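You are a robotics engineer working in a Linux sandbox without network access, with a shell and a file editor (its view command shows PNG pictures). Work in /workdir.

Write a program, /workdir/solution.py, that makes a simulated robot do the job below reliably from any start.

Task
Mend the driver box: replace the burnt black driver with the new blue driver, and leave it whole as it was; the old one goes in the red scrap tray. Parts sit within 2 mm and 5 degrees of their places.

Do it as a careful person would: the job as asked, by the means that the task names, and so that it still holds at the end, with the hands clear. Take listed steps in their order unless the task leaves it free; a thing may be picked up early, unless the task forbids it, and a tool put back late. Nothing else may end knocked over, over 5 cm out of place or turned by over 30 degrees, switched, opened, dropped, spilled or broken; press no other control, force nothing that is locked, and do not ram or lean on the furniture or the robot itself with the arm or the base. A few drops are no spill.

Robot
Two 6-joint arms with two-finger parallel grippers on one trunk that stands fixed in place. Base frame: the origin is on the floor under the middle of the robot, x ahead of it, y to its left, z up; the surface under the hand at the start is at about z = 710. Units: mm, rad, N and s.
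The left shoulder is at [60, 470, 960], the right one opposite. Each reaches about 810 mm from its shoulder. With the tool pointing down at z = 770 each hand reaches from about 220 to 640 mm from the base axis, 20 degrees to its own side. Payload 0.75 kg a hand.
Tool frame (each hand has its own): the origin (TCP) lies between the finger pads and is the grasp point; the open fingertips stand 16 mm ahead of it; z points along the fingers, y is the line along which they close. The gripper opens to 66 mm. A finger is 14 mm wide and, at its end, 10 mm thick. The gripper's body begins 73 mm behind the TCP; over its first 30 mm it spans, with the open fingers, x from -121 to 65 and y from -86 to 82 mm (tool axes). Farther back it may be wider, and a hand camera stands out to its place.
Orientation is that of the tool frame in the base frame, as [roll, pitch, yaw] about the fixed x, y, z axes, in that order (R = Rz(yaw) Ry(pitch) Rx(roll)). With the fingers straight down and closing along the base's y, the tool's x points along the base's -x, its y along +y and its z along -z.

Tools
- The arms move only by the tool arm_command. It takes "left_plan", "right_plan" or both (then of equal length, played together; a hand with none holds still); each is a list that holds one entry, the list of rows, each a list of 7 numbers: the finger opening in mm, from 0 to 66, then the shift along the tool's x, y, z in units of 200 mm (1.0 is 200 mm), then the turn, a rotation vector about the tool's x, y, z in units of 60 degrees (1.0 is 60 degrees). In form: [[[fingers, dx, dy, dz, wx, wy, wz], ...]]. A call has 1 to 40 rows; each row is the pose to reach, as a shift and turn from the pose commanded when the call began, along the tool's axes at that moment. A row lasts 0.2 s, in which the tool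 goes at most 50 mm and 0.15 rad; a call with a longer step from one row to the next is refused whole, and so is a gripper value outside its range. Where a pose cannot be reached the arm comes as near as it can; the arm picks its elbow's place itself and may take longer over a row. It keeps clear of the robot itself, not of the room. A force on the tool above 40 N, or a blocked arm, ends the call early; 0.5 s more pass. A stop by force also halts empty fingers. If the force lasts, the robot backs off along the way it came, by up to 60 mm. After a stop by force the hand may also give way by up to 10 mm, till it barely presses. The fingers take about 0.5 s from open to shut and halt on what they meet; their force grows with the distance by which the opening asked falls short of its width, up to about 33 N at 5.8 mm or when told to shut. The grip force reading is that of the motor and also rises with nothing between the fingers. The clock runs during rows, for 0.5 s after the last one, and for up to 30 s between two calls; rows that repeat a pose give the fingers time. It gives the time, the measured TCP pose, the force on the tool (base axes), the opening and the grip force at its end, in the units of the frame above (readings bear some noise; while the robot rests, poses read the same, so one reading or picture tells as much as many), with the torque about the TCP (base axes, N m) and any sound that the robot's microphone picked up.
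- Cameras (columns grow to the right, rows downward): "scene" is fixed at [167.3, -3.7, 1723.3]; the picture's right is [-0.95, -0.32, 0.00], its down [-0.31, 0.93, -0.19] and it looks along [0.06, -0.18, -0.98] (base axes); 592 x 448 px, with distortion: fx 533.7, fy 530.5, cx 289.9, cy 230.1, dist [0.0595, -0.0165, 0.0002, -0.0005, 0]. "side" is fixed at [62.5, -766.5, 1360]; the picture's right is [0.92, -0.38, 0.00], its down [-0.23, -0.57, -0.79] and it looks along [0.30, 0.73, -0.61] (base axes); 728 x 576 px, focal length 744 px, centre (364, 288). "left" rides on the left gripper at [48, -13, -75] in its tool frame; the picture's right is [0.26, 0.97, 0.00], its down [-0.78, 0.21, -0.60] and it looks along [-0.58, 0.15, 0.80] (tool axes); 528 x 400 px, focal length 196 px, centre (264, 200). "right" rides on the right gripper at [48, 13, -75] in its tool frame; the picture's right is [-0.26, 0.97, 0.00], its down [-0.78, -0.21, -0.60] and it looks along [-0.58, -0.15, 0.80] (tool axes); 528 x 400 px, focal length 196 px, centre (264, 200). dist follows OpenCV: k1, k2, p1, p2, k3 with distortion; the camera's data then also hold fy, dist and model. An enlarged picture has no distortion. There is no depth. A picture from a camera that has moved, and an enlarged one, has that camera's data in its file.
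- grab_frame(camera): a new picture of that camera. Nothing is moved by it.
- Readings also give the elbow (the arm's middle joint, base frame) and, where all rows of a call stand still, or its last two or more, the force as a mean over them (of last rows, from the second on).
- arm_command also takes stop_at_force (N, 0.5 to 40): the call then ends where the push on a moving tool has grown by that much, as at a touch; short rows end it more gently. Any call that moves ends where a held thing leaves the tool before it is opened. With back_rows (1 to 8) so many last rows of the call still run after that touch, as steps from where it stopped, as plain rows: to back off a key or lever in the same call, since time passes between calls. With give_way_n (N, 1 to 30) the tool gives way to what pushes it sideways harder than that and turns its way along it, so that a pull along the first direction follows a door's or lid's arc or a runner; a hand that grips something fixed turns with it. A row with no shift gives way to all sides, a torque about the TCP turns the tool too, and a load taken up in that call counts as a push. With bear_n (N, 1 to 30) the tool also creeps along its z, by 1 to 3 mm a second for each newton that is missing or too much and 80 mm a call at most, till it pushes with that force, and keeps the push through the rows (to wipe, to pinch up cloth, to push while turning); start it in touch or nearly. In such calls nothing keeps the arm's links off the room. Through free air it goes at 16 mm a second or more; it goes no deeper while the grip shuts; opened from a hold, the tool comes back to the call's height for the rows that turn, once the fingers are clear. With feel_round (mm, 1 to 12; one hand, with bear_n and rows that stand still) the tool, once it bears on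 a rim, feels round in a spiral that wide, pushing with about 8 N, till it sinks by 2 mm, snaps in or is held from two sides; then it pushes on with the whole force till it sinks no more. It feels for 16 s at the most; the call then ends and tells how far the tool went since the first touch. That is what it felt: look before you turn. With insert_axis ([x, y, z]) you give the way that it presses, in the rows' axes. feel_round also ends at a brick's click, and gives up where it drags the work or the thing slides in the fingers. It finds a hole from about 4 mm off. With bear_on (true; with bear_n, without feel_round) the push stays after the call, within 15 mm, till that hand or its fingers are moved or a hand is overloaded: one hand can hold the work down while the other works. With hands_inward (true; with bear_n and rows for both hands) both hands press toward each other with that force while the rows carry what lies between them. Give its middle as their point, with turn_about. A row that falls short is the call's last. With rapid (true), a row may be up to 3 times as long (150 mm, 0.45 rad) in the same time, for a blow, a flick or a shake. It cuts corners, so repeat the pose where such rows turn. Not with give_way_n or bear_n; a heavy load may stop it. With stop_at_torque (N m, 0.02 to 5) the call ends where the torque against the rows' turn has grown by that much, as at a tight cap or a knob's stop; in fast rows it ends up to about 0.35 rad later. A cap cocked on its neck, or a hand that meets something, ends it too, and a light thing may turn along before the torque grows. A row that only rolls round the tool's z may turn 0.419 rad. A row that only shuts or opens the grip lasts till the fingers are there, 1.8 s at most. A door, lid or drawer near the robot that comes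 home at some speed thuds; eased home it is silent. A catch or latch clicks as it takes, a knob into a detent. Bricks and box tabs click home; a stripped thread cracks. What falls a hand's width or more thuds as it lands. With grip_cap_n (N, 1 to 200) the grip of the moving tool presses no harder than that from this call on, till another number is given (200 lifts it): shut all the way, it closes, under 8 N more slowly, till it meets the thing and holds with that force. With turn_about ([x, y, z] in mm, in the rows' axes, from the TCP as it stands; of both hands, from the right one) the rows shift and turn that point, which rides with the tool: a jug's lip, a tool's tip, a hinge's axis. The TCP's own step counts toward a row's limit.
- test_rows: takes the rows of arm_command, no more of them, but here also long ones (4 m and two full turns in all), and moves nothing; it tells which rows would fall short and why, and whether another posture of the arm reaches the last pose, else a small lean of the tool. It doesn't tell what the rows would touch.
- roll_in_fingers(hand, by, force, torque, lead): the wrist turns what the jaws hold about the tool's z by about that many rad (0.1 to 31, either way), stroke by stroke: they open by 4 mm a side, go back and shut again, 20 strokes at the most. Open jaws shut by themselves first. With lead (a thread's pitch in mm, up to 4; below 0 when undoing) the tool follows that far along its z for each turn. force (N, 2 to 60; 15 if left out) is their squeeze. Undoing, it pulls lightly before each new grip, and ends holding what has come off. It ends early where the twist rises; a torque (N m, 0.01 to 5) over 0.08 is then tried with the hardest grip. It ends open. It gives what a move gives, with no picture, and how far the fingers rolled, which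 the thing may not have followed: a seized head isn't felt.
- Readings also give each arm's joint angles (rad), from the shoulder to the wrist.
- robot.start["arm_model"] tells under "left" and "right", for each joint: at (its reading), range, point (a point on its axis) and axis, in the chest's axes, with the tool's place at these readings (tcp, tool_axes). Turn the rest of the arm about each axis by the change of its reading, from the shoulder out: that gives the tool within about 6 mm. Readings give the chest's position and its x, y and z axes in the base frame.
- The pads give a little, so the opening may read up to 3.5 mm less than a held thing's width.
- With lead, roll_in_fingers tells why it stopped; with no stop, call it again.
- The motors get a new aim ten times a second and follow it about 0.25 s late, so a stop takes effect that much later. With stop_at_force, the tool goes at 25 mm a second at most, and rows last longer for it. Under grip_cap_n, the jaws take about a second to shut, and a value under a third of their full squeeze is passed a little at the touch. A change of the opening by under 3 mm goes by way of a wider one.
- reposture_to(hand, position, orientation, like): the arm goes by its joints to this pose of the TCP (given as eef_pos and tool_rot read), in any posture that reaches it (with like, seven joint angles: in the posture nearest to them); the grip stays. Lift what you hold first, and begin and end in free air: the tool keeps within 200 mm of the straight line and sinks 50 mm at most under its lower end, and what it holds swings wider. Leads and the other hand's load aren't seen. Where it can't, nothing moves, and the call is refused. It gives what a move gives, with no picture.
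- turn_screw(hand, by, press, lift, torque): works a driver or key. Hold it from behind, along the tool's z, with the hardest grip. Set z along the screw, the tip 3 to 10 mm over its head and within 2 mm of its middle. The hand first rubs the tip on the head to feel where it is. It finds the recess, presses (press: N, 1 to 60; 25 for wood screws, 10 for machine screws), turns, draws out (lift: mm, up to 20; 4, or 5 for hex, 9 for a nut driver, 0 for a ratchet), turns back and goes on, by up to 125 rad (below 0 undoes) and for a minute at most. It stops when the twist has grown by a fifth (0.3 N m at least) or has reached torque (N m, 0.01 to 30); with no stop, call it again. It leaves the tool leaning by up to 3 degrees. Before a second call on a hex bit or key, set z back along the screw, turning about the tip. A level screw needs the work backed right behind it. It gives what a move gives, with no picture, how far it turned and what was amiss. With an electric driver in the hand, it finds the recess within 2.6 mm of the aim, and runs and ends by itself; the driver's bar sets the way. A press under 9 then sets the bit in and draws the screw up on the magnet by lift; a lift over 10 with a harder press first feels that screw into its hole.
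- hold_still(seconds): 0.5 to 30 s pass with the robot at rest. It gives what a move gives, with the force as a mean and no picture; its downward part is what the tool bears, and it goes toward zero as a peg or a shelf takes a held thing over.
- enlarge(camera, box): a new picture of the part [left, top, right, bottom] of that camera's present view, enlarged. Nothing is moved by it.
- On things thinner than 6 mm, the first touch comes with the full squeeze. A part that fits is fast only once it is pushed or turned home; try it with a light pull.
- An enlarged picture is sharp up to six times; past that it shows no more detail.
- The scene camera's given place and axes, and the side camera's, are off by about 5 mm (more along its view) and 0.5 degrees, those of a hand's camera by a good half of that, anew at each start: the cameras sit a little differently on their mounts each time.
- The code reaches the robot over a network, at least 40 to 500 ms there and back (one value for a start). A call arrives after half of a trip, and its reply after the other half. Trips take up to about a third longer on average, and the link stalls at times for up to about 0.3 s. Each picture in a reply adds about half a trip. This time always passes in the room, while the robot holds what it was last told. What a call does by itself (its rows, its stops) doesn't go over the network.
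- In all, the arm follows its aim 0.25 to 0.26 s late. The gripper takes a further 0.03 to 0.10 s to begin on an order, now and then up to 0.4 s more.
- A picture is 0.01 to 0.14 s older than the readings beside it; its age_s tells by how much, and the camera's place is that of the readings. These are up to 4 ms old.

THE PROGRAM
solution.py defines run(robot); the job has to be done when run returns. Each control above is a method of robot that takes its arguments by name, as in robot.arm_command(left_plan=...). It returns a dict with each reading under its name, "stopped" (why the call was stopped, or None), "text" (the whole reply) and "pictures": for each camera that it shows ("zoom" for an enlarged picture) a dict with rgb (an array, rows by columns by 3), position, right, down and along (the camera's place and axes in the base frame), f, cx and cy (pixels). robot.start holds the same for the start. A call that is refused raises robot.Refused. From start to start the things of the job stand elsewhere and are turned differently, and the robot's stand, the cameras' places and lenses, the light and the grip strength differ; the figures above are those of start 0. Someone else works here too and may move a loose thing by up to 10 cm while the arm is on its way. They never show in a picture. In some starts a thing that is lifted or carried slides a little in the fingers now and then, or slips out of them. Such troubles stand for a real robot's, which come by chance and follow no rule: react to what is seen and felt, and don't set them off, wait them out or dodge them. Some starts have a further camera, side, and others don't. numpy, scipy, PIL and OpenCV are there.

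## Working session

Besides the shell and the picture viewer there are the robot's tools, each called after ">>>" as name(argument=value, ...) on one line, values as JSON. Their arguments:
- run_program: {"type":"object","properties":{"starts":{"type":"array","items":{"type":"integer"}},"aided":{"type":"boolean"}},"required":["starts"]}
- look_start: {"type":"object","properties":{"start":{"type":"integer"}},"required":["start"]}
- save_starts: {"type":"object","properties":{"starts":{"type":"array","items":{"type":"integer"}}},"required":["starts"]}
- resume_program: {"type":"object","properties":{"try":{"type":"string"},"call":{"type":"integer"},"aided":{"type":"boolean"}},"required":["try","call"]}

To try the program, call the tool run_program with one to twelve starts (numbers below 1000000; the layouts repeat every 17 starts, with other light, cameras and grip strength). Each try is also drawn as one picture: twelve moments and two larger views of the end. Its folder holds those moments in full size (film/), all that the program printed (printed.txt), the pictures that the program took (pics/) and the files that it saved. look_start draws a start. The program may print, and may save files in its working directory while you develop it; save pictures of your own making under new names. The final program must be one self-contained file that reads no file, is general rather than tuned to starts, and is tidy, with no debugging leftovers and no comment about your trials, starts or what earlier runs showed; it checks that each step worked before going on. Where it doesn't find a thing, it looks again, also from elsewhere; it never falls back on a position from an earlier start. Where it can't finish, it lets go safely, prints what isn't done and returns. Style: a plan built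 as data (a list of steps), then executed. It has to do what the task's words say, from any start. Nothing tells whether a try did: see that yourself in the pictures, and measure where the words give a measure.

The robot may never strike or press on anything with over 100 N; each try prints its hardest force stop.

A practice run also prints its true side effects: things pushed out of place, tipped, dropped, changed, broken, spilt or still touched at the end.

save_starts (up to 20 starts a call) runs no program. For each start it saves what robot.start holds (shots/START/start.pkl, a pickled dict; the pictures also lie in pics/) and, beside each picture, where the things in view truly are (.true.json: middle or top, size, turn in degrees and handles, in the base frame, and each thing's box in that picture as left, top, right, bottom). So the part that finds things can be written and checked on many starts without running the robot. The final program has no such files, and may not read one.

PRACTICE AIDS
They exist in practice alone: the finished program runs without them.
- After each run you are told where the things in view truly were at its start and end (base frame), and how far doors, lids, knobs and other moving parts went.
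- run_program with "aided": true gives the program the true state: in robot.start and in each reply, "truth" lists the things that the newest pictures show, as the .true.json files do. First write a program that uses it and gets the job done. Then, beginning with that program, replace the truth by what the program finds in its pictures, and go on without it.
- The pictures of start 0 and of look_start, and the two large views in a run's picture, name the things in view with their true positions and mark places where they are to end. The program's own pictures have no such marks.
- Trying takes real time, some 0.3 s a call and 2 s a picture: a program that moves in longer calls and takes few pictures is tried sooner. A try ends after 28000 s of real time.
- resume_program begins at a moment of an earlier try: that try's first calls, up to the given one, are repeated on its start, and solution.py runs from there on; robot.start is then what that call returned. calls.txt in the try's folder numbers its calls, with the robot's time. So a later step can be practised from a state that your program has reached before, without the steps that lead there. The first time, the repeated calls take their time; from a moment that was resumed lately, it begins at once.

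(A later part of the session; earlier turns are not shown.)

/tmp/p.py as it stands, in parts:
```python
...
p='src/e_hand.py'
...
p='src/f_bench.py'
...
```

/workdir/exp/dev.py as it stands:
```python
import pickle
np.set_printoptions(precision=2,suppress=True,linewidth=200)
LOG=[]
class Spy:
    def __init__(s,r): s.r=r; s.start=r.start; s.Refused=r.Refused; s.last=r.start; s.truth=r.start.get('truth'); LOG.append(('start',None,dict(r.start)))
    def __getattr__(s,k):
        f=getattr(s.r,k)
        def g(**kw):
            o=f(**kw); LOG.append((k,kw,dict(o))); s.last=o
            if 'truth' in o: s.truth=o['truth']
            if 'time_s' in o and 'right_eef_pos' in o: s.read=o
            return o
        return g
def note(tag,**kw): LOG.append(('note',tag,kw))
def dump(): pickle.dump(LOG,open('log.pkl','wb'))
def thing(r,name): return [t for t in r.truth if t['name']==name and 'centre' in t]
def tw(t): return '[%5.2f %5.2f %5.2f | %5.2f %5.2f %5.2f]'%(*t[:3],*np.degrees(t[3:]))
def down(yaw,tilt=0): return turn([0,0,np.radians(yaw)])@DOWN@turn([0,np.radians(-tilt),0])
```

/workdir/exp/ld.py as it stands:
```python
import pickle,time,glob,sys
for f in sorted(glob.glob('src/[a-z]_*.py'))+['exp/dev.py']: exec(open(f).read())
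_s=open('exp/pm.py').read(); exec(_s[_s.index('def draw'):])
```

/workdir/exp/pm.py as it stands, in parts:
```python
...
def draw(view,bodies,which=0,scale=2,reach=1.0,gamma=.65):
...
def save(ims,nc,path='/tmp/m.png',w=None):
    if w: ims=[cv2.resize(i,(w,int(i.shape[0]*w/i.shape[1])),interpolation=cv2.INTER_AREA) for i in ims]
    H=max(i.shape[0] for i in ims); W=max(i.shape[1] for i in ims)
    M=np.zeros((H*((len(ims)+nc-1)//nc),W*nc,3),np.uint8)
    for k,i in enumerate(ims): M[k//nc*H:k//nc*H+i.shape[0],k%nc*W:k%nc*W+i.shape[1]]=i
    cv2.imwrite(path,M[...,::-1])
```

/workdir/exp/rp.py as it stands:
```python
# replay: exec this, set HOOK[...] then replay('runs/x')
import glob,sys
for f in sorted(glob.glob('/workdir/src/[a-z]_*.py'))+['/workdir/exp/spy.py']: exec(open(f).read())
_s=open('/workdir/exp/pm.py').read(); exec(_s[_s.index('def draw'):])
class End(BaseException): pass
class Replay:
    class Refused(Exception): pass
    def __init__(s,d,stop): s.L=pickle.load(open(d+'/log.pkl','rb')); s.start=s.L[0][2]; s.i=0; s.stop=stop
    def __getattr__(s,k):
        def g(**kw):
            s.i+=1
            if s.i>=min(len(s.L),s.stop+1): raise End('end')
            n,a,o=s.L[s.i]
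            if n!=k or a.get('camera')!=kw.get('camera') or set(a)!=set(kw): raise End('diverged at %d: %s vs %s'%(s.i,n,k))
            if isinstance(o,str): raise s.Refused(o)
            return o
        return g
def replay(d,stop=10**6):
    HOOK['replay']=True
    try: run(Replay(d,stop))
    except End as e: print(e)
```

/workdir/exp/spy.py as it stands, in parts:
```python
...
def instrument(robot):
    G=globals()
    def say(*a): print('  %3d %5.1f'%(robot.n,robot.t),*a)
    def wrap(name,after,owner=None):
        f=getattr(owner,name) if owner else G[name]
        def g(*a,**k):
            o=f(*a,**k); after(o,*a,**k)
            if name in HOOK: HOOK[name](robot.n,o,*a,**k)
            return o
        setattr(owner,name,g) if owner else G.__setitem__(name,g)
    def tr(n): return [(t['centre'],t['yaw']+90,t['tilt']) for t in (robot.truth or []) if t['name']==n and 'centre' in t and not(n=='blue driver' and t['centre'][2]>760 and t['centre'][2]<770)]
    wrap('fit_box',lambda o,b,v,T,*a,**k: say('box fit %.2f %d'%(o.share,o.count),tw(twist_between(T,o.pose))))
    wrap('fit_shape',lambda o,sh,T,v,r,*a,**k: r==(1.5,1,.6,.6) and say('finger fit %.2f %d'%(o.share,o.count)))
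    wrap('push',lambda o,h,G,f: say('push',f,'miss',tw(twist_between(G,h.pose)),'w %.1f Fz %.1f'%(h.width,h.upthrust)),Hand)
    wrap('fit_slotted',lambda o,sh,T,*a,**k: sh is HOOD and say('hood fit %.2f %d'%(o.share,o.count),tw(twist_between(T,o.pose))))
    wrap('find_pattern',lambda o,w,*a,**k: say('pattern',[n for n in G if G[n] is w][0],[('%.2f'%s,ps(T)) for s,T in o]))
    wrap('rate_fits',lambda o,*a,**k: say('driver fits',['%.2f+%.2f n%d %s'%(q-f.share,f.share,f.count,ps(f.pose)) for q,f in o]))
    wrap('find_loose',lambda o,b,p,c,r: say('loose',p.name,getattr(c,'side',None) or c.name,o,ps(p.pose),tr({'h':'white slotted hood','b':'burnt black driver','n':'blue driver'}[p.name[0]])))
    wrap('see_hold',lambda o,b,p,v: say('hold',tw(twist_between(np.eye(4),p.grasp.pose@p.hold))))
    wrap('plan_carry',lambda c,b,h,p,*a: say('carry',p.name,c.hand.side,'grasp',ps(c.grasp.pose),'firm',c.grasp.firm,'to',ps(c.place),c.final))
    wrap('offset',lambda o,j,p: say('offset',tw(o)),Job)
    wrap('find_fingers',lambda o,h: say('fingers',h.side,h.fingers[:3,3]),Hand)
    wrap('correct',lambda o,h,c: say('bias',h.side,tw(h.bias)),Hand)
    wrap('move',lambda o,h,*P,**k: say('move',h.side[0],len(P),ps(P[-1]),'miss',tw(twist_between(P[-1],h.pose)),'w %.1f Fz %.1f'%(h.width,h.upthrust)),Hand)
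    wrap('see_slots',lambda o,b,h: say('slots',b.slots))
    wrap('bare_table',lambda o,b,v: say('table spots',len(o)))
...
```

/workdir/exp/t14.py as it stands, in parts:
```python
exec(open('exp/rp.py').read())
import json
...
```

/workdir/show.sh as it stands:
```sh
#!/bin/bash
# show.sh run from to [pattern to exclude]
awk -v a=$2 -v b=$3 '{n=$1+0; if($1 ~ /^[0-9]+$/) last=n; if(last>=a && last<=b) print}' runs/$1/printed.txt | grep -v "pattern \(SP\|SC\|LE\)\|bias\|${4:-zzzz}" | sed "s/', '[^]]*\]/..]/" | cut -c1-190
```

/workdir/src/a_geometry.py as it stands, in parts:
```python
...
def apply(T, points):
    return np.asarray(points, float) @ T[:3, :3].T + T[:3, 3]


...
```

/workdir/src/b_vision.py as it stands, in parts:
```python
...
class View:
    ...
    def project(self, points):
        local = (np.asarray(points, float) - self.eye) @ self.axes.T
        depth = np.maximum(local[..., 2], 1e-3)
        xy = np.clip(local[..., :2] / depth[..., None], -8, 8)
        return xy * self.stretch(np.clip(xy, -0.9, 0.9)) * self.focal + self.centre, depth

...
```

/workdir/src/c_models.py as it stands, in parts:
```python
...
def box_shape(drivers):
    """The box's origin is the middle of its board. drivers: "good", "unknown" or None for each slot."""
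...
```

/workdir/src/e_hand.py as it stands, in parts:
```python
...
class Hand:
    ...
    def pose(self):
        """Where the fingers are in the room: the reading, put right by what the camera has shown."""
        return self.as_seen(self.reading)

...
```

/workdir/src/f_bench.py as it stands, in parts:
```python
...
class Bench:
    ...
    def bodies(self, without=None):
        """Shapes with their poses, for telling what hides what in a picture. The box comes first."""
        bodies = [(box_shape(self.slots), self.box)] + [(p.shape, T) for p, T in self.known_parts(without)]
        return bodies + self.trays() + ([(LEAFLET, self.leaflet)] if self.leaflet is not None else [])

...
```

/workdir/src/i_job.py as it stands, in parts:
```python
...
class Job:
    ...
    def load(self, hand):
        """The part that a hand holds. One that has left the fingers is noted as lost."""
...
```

View /tmp/m.png

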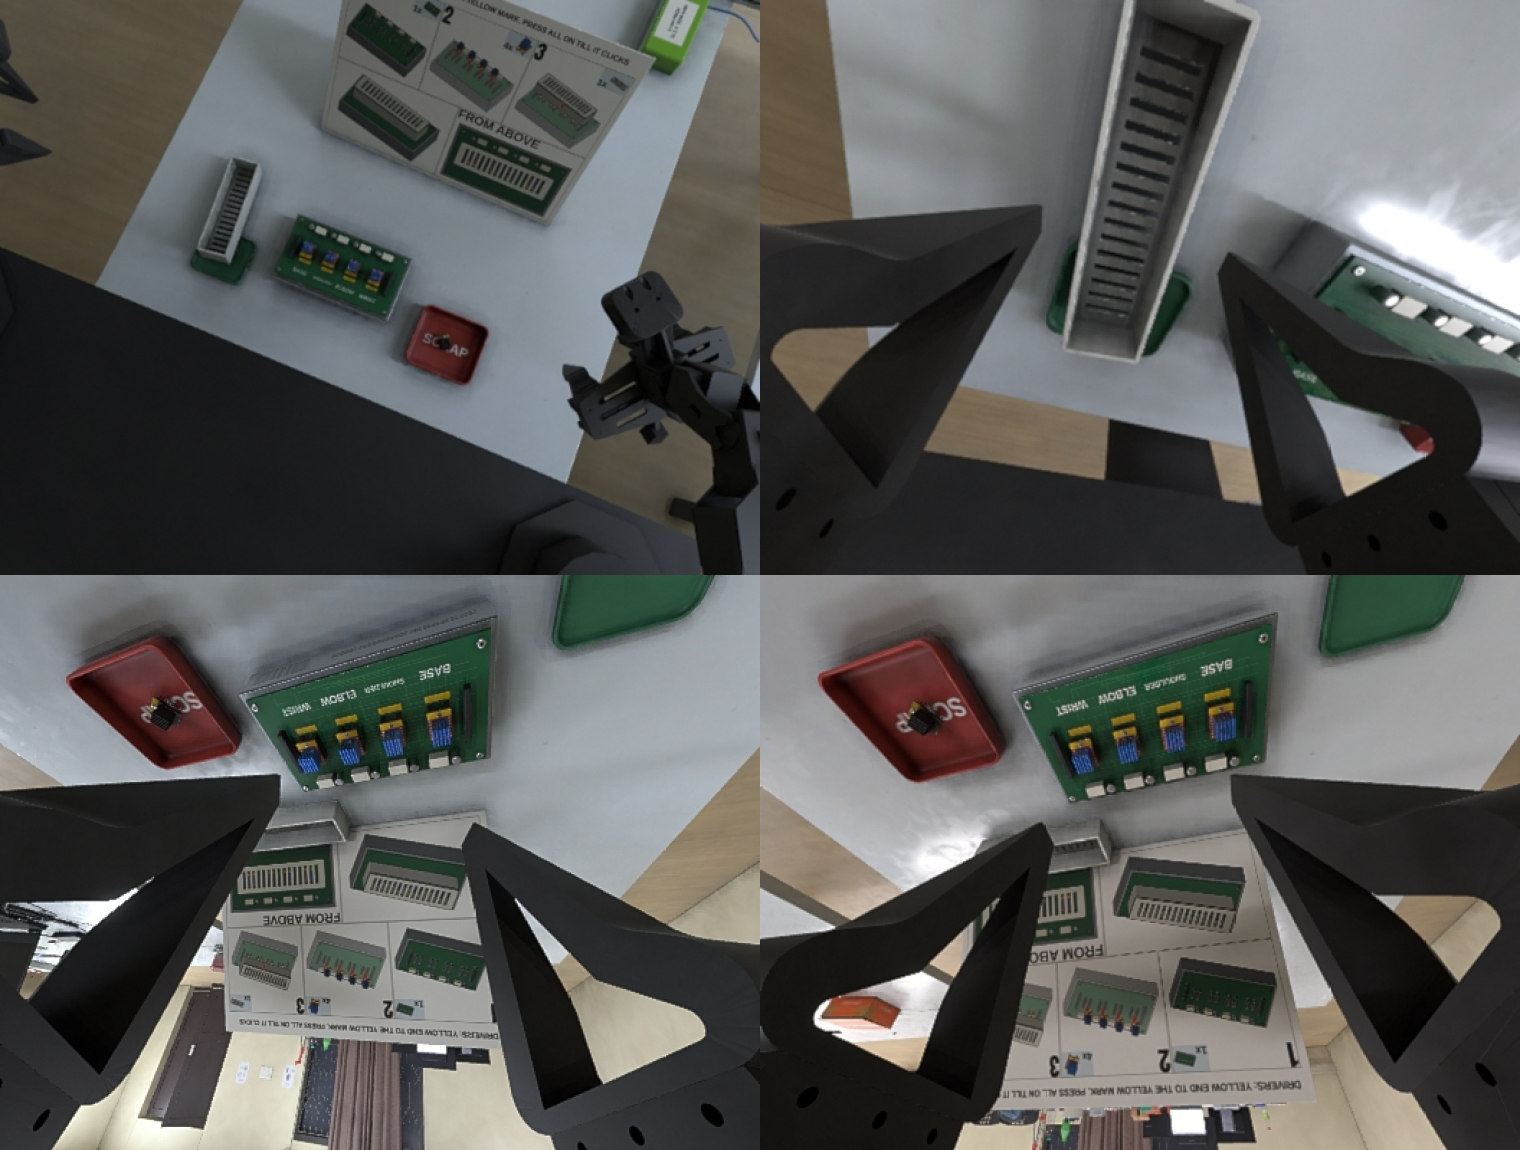

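```bash
cd /workdir && ./show.sh 015_start23 15 20 | cut -c1-150; ./show.sh 015_start23 60 112 "box fit\|table spots\|(300 .*340 1020"| cut -c1-170; cat > /tmp/a.py <<'E'
exec(open('exp/rp.py').read())
ims=[]
def h2(n,o,b,p,v,*a):
    if n>62:
        q,f=max(o,key=lambda e:e[0]); im=draw(v,[(p.shape,f.pose)]); c=(2*v.project(apply(f.pose,p.shape.middle))[0]).astype(int); r=int(2*30*v.focal[0]/v.project(f.pose[:3,3])[1])
        im=cv2.resize(cv2.getRectSubPix(im,(2*r,2*r),tuple(map(float,c))),(380,380)); cv2.putText(im,'%d %.2f'%(n,q),(5,20),0,.7,(255,0,0),2); ims.append(im)
HOOK['rate_fits']=h2
import io,contextlib
with contextlib.redirect_stdout(io.StringIO()) as s: replay('runs/015_start23')
save(ims,4)
E
python /tmp/a.py
```

```text
   15  36.3 pattern BOX_PATTERN [('0.46..]
   15  36.3 box fit 0.94 273 [1.1 2.6 -0.9 | -3.1 -2.3 -0.4]
   15  36.3 box fit 0.50 130 [2.2 -24.3 -5.2 | -4.4 -2.2 4.4]
   15  36.3 box fit 0.54 157 [-4.5 15.3 1.5 | -1.7 -2.4 -5.2]
   16  49.2 move r 22 (300 -340 1020 y-130 t155) miss [-2.0 -0.8 4.4 | 1.1 -0.6 -0.2] w 66.1 Fz 1.7
   18  49.2 driver fits ['0.70+0.72 n69 (534 240 720 y-89 t100)..]
   18  49.2 loose new driver scene True (534 240 721 y-89 t100) [([548.0, 242.0, 718.0], 92.0, 100)]
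done: find the box, the trays and the new driver
   18  49.2 carry hood left grasp (0 3 34 y-90 t165) firm True to (349 179 710 y150 t0) True
   19  57.7 move l 27 (454 42 846 y-90 t165) miss [-0.2 4.6 -14.5 | 1.4 1.0 -0.2] w 66.0 Fz 1.0
   20  57.7 box fit 0.94 535 [-3.9 -7.9 3.3 | -0.9 0.9 -0.9]
   61 150.9 move r 1 (393 -159 755 y126 t145) miss [3.4 0.3 0.3 | 0.5 -0.6 -0.1] w 11.7 Fz 2.0
   62 152.9 move r 1 (393 -159 739 y126 t145) miss [3.8 1.1 7.8 | 0.3 -0.3 -0.1] w 11.7 Fz 14.2
   63 154.0 move r 1 (397 -158 747 y126 t145) miss [-0.7 -0.0 0.4 | -0.0 0.2 0.3] w 11.7 Fz -0.7
   65 157.6 move r 1 (396 -158 793 y126 t145) miss [-0.4 -0.1 4.4 | 0.1 0.0 0.3] w 24.1 Fz -3.2
   66 157.6 driver fits ['0.85+0.82 n106 (388 -153 710 y126 t1)..]
   66 157.6 loose burnt driver right True (387 -153 714 y126 t0) [([404.0, -156.0, 726.0], 124.0, 0)]
done: put the burnt driver in the scrap tray
   66 157.6 carry new driver left grasp (-0 -10 3 y90 t60) firm False to (517 167 721 y-30 t100) False
   68 172.8 move l 24 (539 240 789 y-179 t160) miss [-6.9 -0.5 -14.5 | 0.8 1.4 -0.2] w 35.5 Fz -0.2
   69 172.8 driver fits ['0.66+0.88 n124 (533 240 722 y-88 t100)..]
   69 172.8 loose new driver left True (533 240 721 y-88 t100) [([548.0, 242.0, 718.0], 92.0, 100)]
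   70 175.3 move l 1 (538 241 753 y-178 t160) miss [-0.6 0.8 -2.7 | 0.4 0.3 0.2] w 35.5 Fz 2.4
   71 175.3 driver fits ['0.68+0.88 n118 (533 241 720 y-88 t100)..]
   71 175.3 loose new driver left True (533 241 721 y-88 t100) [([548.0, 242.0, 718.0], 92.0, 100)]
   72 178.5 move l 1 (538 241 729 y-178 t160) miss [2.1 -0.4 0.4 | -0.1 -0.3 -0.2] w 35.5 Fz 2.7
   73 179.8 move l 1 (538 241 743 y-178 t160) miss [2.3 -0.9 2.6 | -0.2 -0.2 0.0] w 35.5 Fz -4.8
   74 181.5 move l 1 (537 241 729 y-178 t160) miss [0.4 -1.0 0.6 | -0.2 -0.1 -0.1] w 35.5 Fz 1.3
   75 182.6 move l 1 (537 240 730 y-178 t160) miss [-0.5 0.3 -0.5 | 0.1 0.2 0.0] w 35.5 Fz -0.1
   77 186.1 move l 1 (538 241 769 y-178 t160) miss [-0.4 -0.8 -0.8 | -0.1 0.0 -0.2] w 23.0 Fz -2.8
   78 186.1 driver fits ['0.62+0.72 n144 (536 241 758 y-90 t97)']
   78 186.1 hold [-0.6 1.1 3.5 | 3.0 2.1 -0.0]
   78 186.1 carry new driver left grasp (1 -11 1 y86 t63) firm False to (517 167 721 y-30 t100) False
   79 192.0 move l 11 (519 169 771 y-118 t163) miss [1.6 0.9 -1.4 | 0.1 0.1 0.3] w 23.2 Fz 1.8
   80 193.5 move l 1 (519 169 743 y-118 t163) miss [0.2 0.7 0.2 | -0.2 -0.1 -0.0] w 23.2 Fz 1.1
   81 195.4 move l 1 (519 169 727 y-118 t163) miss [0.6 -0.7 5.8 | -0.1 -0.3 -0.0] w 23.2 Fz 7.7
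   82 196.5 move l 1 (520 168 733 y-118 t163) miss [-0.7 0.8 0.4 | 0.3 0.2 0.0] w 23.2 Fz -0.9
   84 200.0 move l 1 (519 169 778 y-118 t162) miss [-0.7 0.4 0.7 | 0.1 -0.1 -0.1] w 36.3 Fz -3.5
   85 200.0 driver fits ['0.68+0.99 n129 (516 165 720 y-26 t100)..]
   85 200.0 loose new driver left True (516 165 721 y-26 t100) [([525.0, 180.0, 718.0], 154.0, 100)]
   85 200.0 carry new driver left grasp (1 -11 28 y90 t135) firm False to (419 179 710 y120 t0) False
   87 212.7 move l 20 (530 191 787 y64 t125) miss [-0.3 -0.6 -0.8 | 0.3 0.1 -0.2] w 27.9 Fz 2.3
   88 212.7 driver fits ['0.60+0.28 n81 (522 166 722 y-28 t75)..]
   88 212.7 loose new driver left True (520 161 721 y-28 t100) [([525.0, 180.0, 718.0], 154.0, 100)]
   89 215.5 move l 1 (535 186 751 y62 t125) miss [-1.1 0.0 -0.9 | -0.1 0.1 0.2] w 27.9 Fz 3.5
   90 215.5 driver fits ['0.50+0.29 n75 (529 175 720 y-16 t75)..]
   92 215.5 driver fits ['0.49+0.32 n91 (529 175 721 y-16 t75)..]
   92 215.5 loose new driver left False (520 161 721 y-28 t100) [([525.0, 180.0, 718.0], 154.0, 100)]
trying to plug the new driver in: the new driver is not where it was
   94 226.6 pattern BOX_PATTERN [('0.49..]
   95 232.9 move l 22 (375 40 932 y180 t160) miss [-1.7 3.5 -10.9 | 1.9 0.7 0.3] w 66.3 Fz -0.7
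   98 245.2 move r 23 (349 16 917 y-165 t150) miss [-0.2 5.2 -17.0 | -1.6 -0.1 0.1] w 66.1 Fz 0.1
  102 253.7 driver fits ['0.71+0.69 n38 (520 167 720 y153 t100)..]
  102 253.7 loose new driver scene True (518 168 721 y-26 t100) [([525.0, 180.0, 718.0], 154.0, 100)]
  102 253.7 carry new driver left grasp (1 -13 25 y-90 t120) firm False to (559 145 710 y180 t0) False
  103 263.5 move l 29 (531 191 789 y-116 t140) miss [-6.1 2.5 -15.2 | 0.6 1.3 -0.3] w 28.1 Fz 3.1
  104 263.5 driver fits ['0.68+0.84 n67 (511 157 721 y-28 t100)..]
  104 263.5 loose new driver left True (512 158 721 y-28 t100) [([525.0, 180.0, 718.0], 154.0, 100)]
  104 263.5 carry new driver left grasp (1 -11 28 y90 t135) firm False to (559 145 710 y180 t0) False
  105 273.9 move l 17 (526 183 787 y62 t125) miss [3.6 -1.0 -0.6 | 0.2 0.1 0.1] w 28.1 Fz 2.1
  106 273.9 driver fits ['0.76+0.81 n274 (520 160 724 y-28 t101)..]
  106 273.9 loose new driver left True (520 161 721 y-28 t100) [([525.0, 180.0, 718.0], 154.0, 100)]
  107 276.8 move l 1 (535 186 751 y62 t125) miss [-0.7 0.2 2.6 | 0.1 0.0 -0.1] w 28.1 Fz 3.3
  108 276.8 driver fits ['0.51+0.24 n62 (528 173 720 y-19 t74)..]
  110 276.8 driver fits ['0.50+0.25 n63 (528 172 719 y-18 t74)..]
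  110 276.8 loose new driver left False (520 161 721 y-28 t100) [([525.0, 180.0, 718.0], 154.0, 100)]
trying to plug the new driver in: the new driver is not where it was
  112 287.4 pattern BOX_PATTERN [('0.50..]
```

View /tmp/m.png

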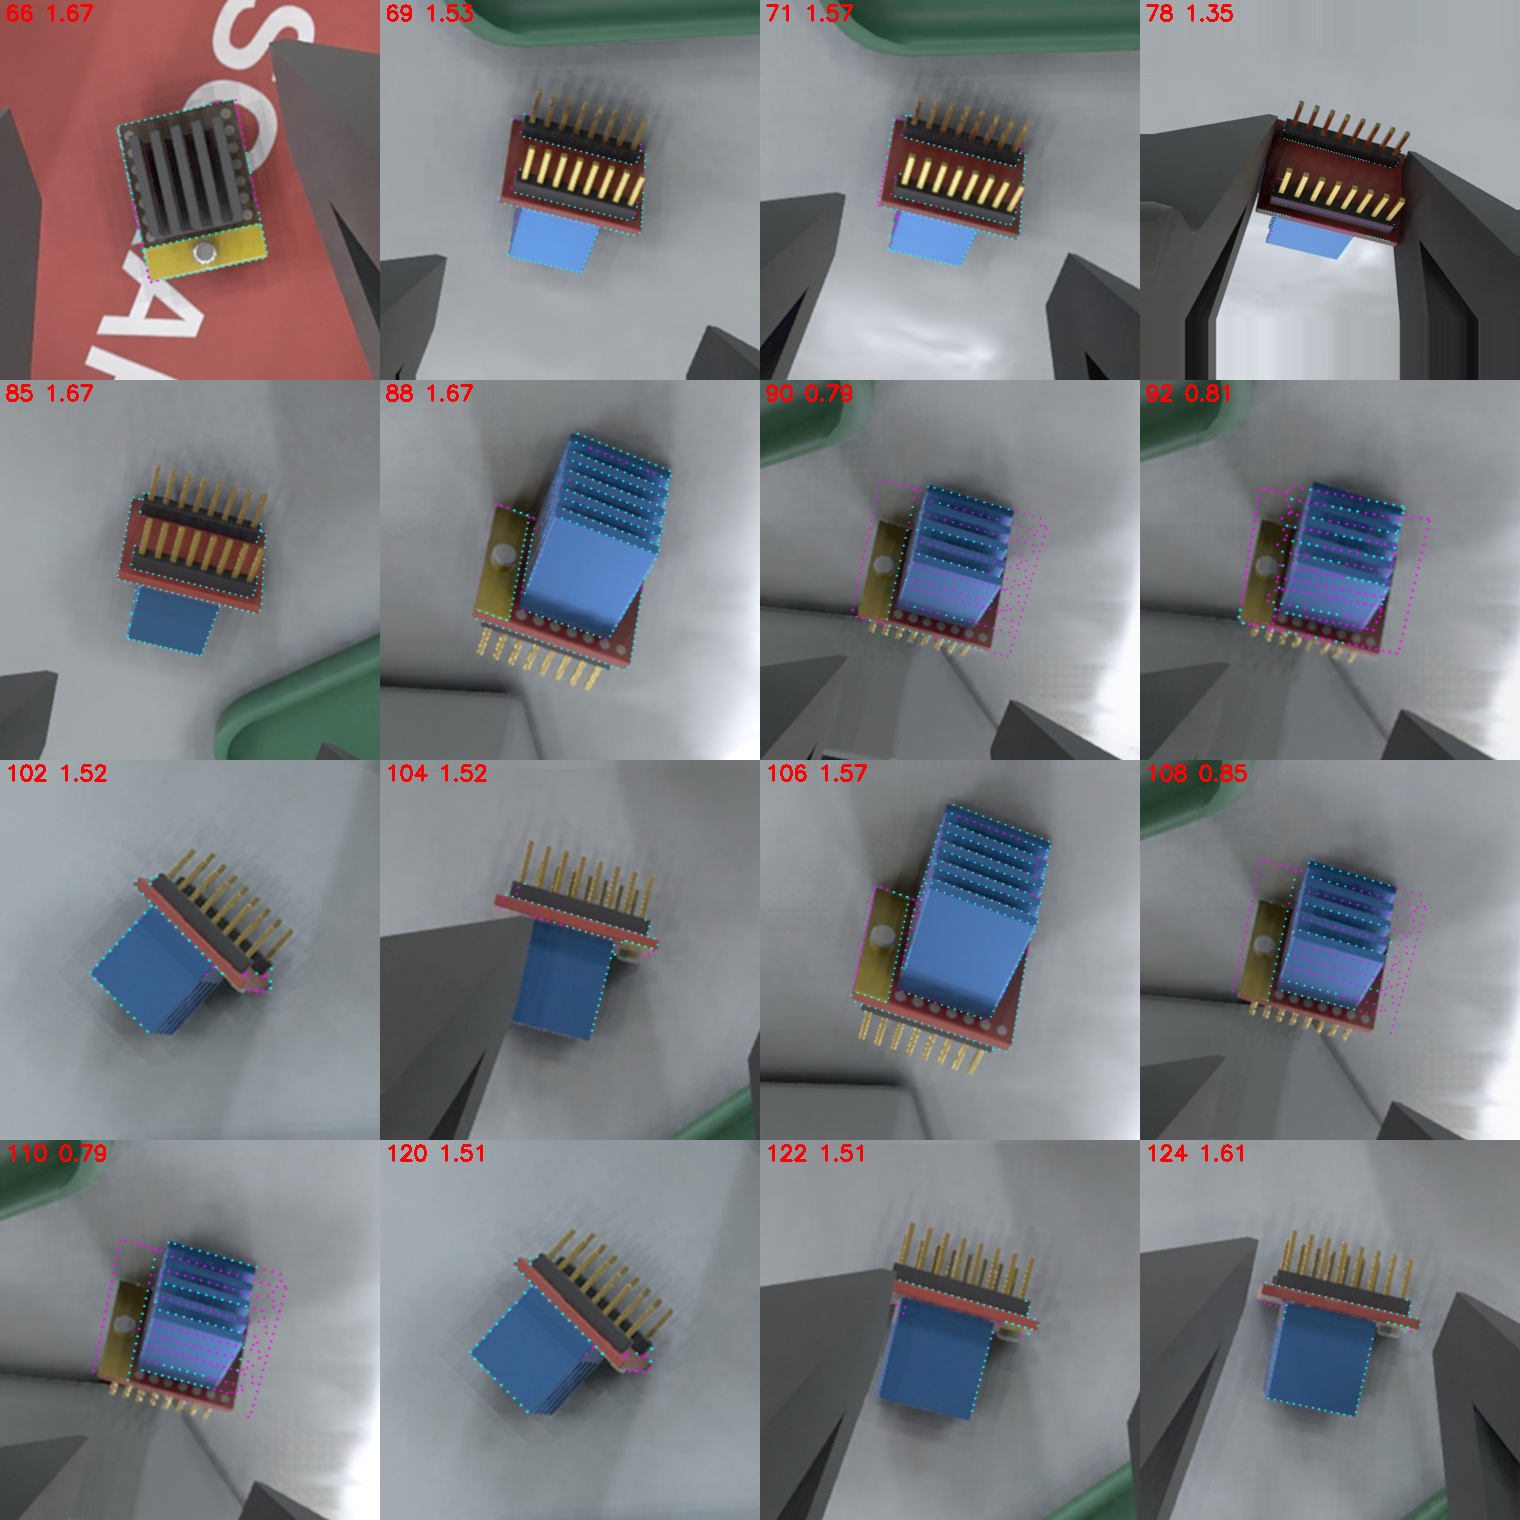

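```bash
cd /workdir
cat > /tmp/a.py <<'E'
exec(open('exp/ld.py').read())
ims=[]
for d in ('runs/015_start19','runs/012_start14','runs/015_start24'):
    L=pickle.load(open(d+'/log.pkl','rb'))
    P=[o['pictures']['scene']['rgb'].astype(np.float32) for n,(k,a,o) in enumerate(L) if k=='grab_frame' and a['camera']=='scene']
    a,b=(np.log(cv2.GaussianBlur(p,(0,0),1.0)+12) for p in (P[0],P[-1]))
    df=b-a; print(np.median(df,(0,1)),np.median(np.abs(df).max(-1)))
    ims+=[P[-1].astype(np.uint8),np.clip(128+df*800,0,255).astype(np.uint8)]
save(ims,2)
E
python /tmp/a.py
```

```text
[-0.03 -0.02 -0.02] 0.030277252
[-0.01 -0.01 -0.01] 0.01593256
[-0.04 -0.04 -0.04] 0.041618824
```

View /tmp/m.png

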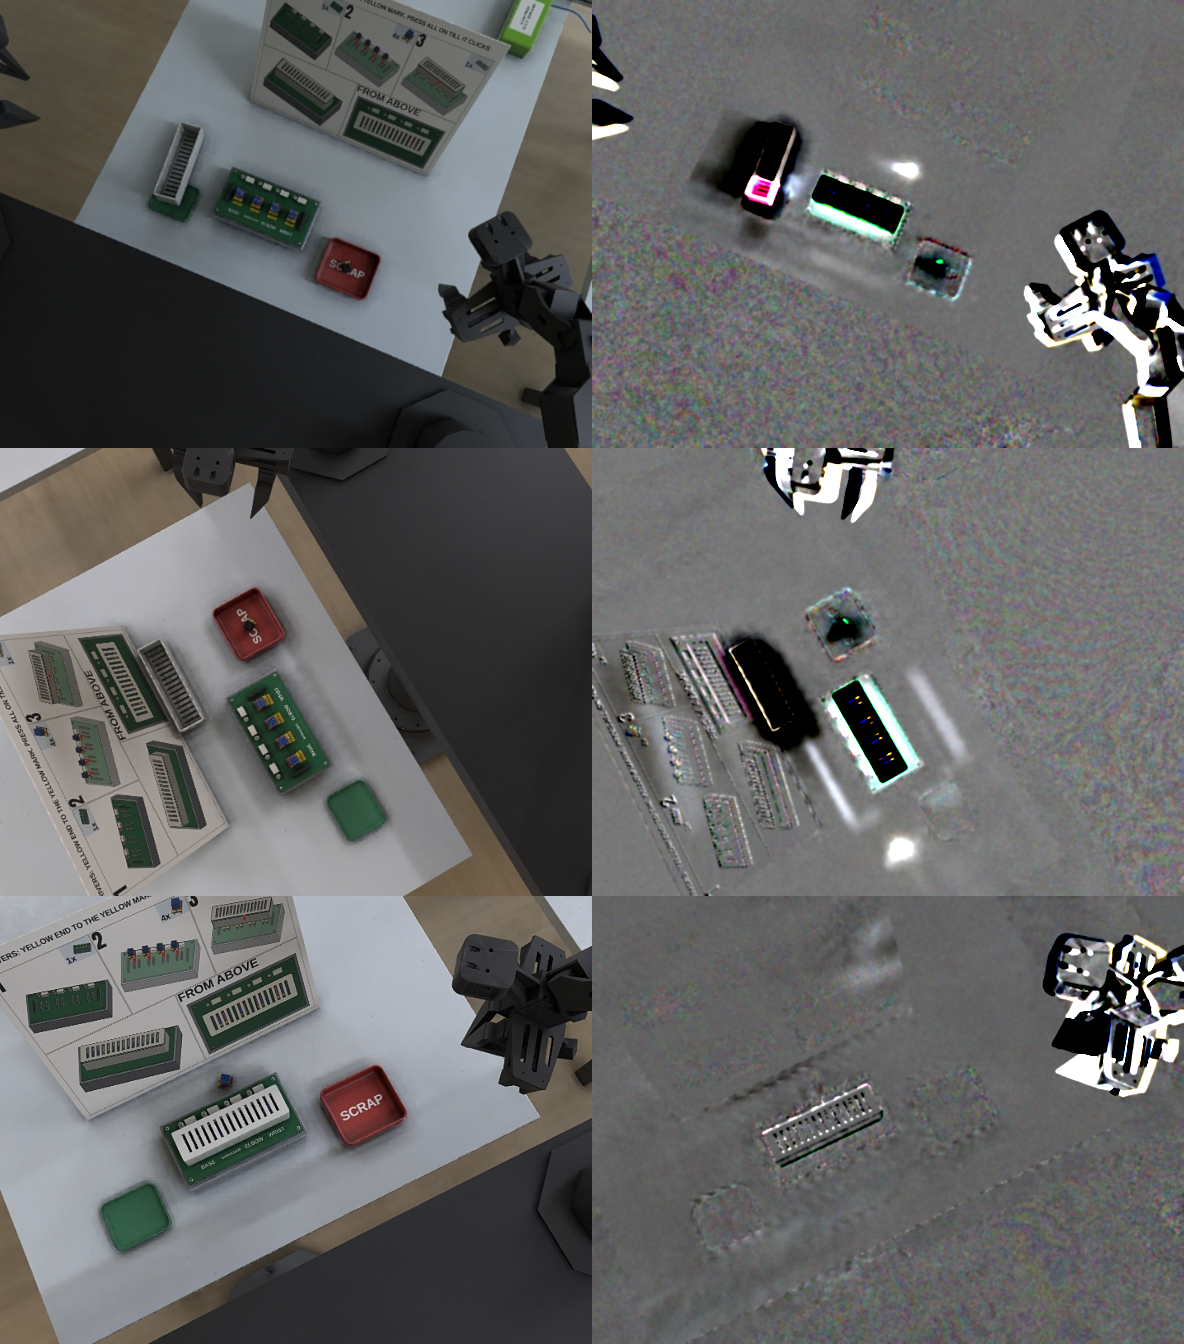

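```bash
cd /workdir && sed -n '/^  11[3-9] /p' runs/015_start17/printed.txt | cut -c1-130; cat > /tmp/a.py <<'E'
exec(open('exp/rp.py').read())
ims=[]
def h2(n,o,b,v,*a,**k):
    if n in(116,119,129,133):
        bod=[(box_shape(b.slots),o.pose)]+b.bodies()[1:]
        im=draw(v,bod); cv2.putText(im,'%d %.2f'%(n,o.share),(5,30),0,1,(255,0,0),2); ims.append(im)
HOOK['fit_box']=h2
import io,contextlib
with contextlib.redirect_stdout(io.StringIO()) as s: replay('runs/015_start17')
save(ims,2,w=760)
E
python /tmp/a.py
```

```text
  113 264.7 move l 22 (300 340 1020 y130 t155) miss [0.8 -1.7 6.7 | -1.5 -0.9 0.1] w 66.0 Fz 2.0
  114 270.8 move r 23 (303 -55 833 y-89 t180) miss [-1.7 -2.4 -11.3 | -1.6 -0.1 -0.3] w 47.4 Fz 1.6
  115 270.8 hood fit 0.90 452 [-0.3 -0.1 0.2 | -0.1 0.1 0.0]
  115 270.8 hold [0.0 -0.2 -1.6 | 0.1 0.1 -0.1]
  115 270.8 box fit 0.97 32 [-1.9 0.8 1.1 | 0.1 0.3 -0.4]
  116 270.8 pattern BOX_PATTERN [('0.34', '(297 29 752 y1 t0)'), ('0.25', '(303 -43 752 y1 t0)'), ('0.25', '(309 -133 752 y7 t0)')
  116 270.8 box fit 0.60 9 [2.4 -0.1 -0.6 | -0.1 -0.2 -0.3]
  116 270.8 box fit 0.97 32 [-2.9 -4.9 -3.1 | -1.0 0.2 -0.2]
  116 270.8 box fit 0.90 28 [-6.5 -2.3 1.8 | -1.6 -0.3 -6.0]
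  116 270.8 bias right [0.5 -6.6 4.6 | 1.8 -0.3 -2.3]
  116 270.8 offset [0.7 -11.3 36.8 | -0.7 -0.2 -0.1]
  117 275.1 move r 1 (303 -55 805 y-89 t180) miss [0.6 2.2 1.0 | 0.2 0.1 -0.2] w 47.4 Fz 0.9
  118 277.0 move r 1 (303 -55 794 y-89 t180) miss [1.2 2.3 1.7 | 0.3 0.0 0.2] w 47.4 Fz 1.7
  119 277.0 hood fit 0.94 440 [0.2 -0.2 -0.0 | -0.1 -0.1 -0.1]
  119 277.0 hold [0.2 -0.4 -1.6 | 0.0 -0.0 -0.3]
  119 277.0 box fit 0.93 79 [1.4 -8.8 1.2 | 2.3 1.1 -0.7]
  119 277.0 bias right [-1.8 3.9 2.8 | -0.5 -1.4 -1.5]
  119 277.0 offset [0.1 11.3 6.2 | -2.0 -1.2 0.8]
```

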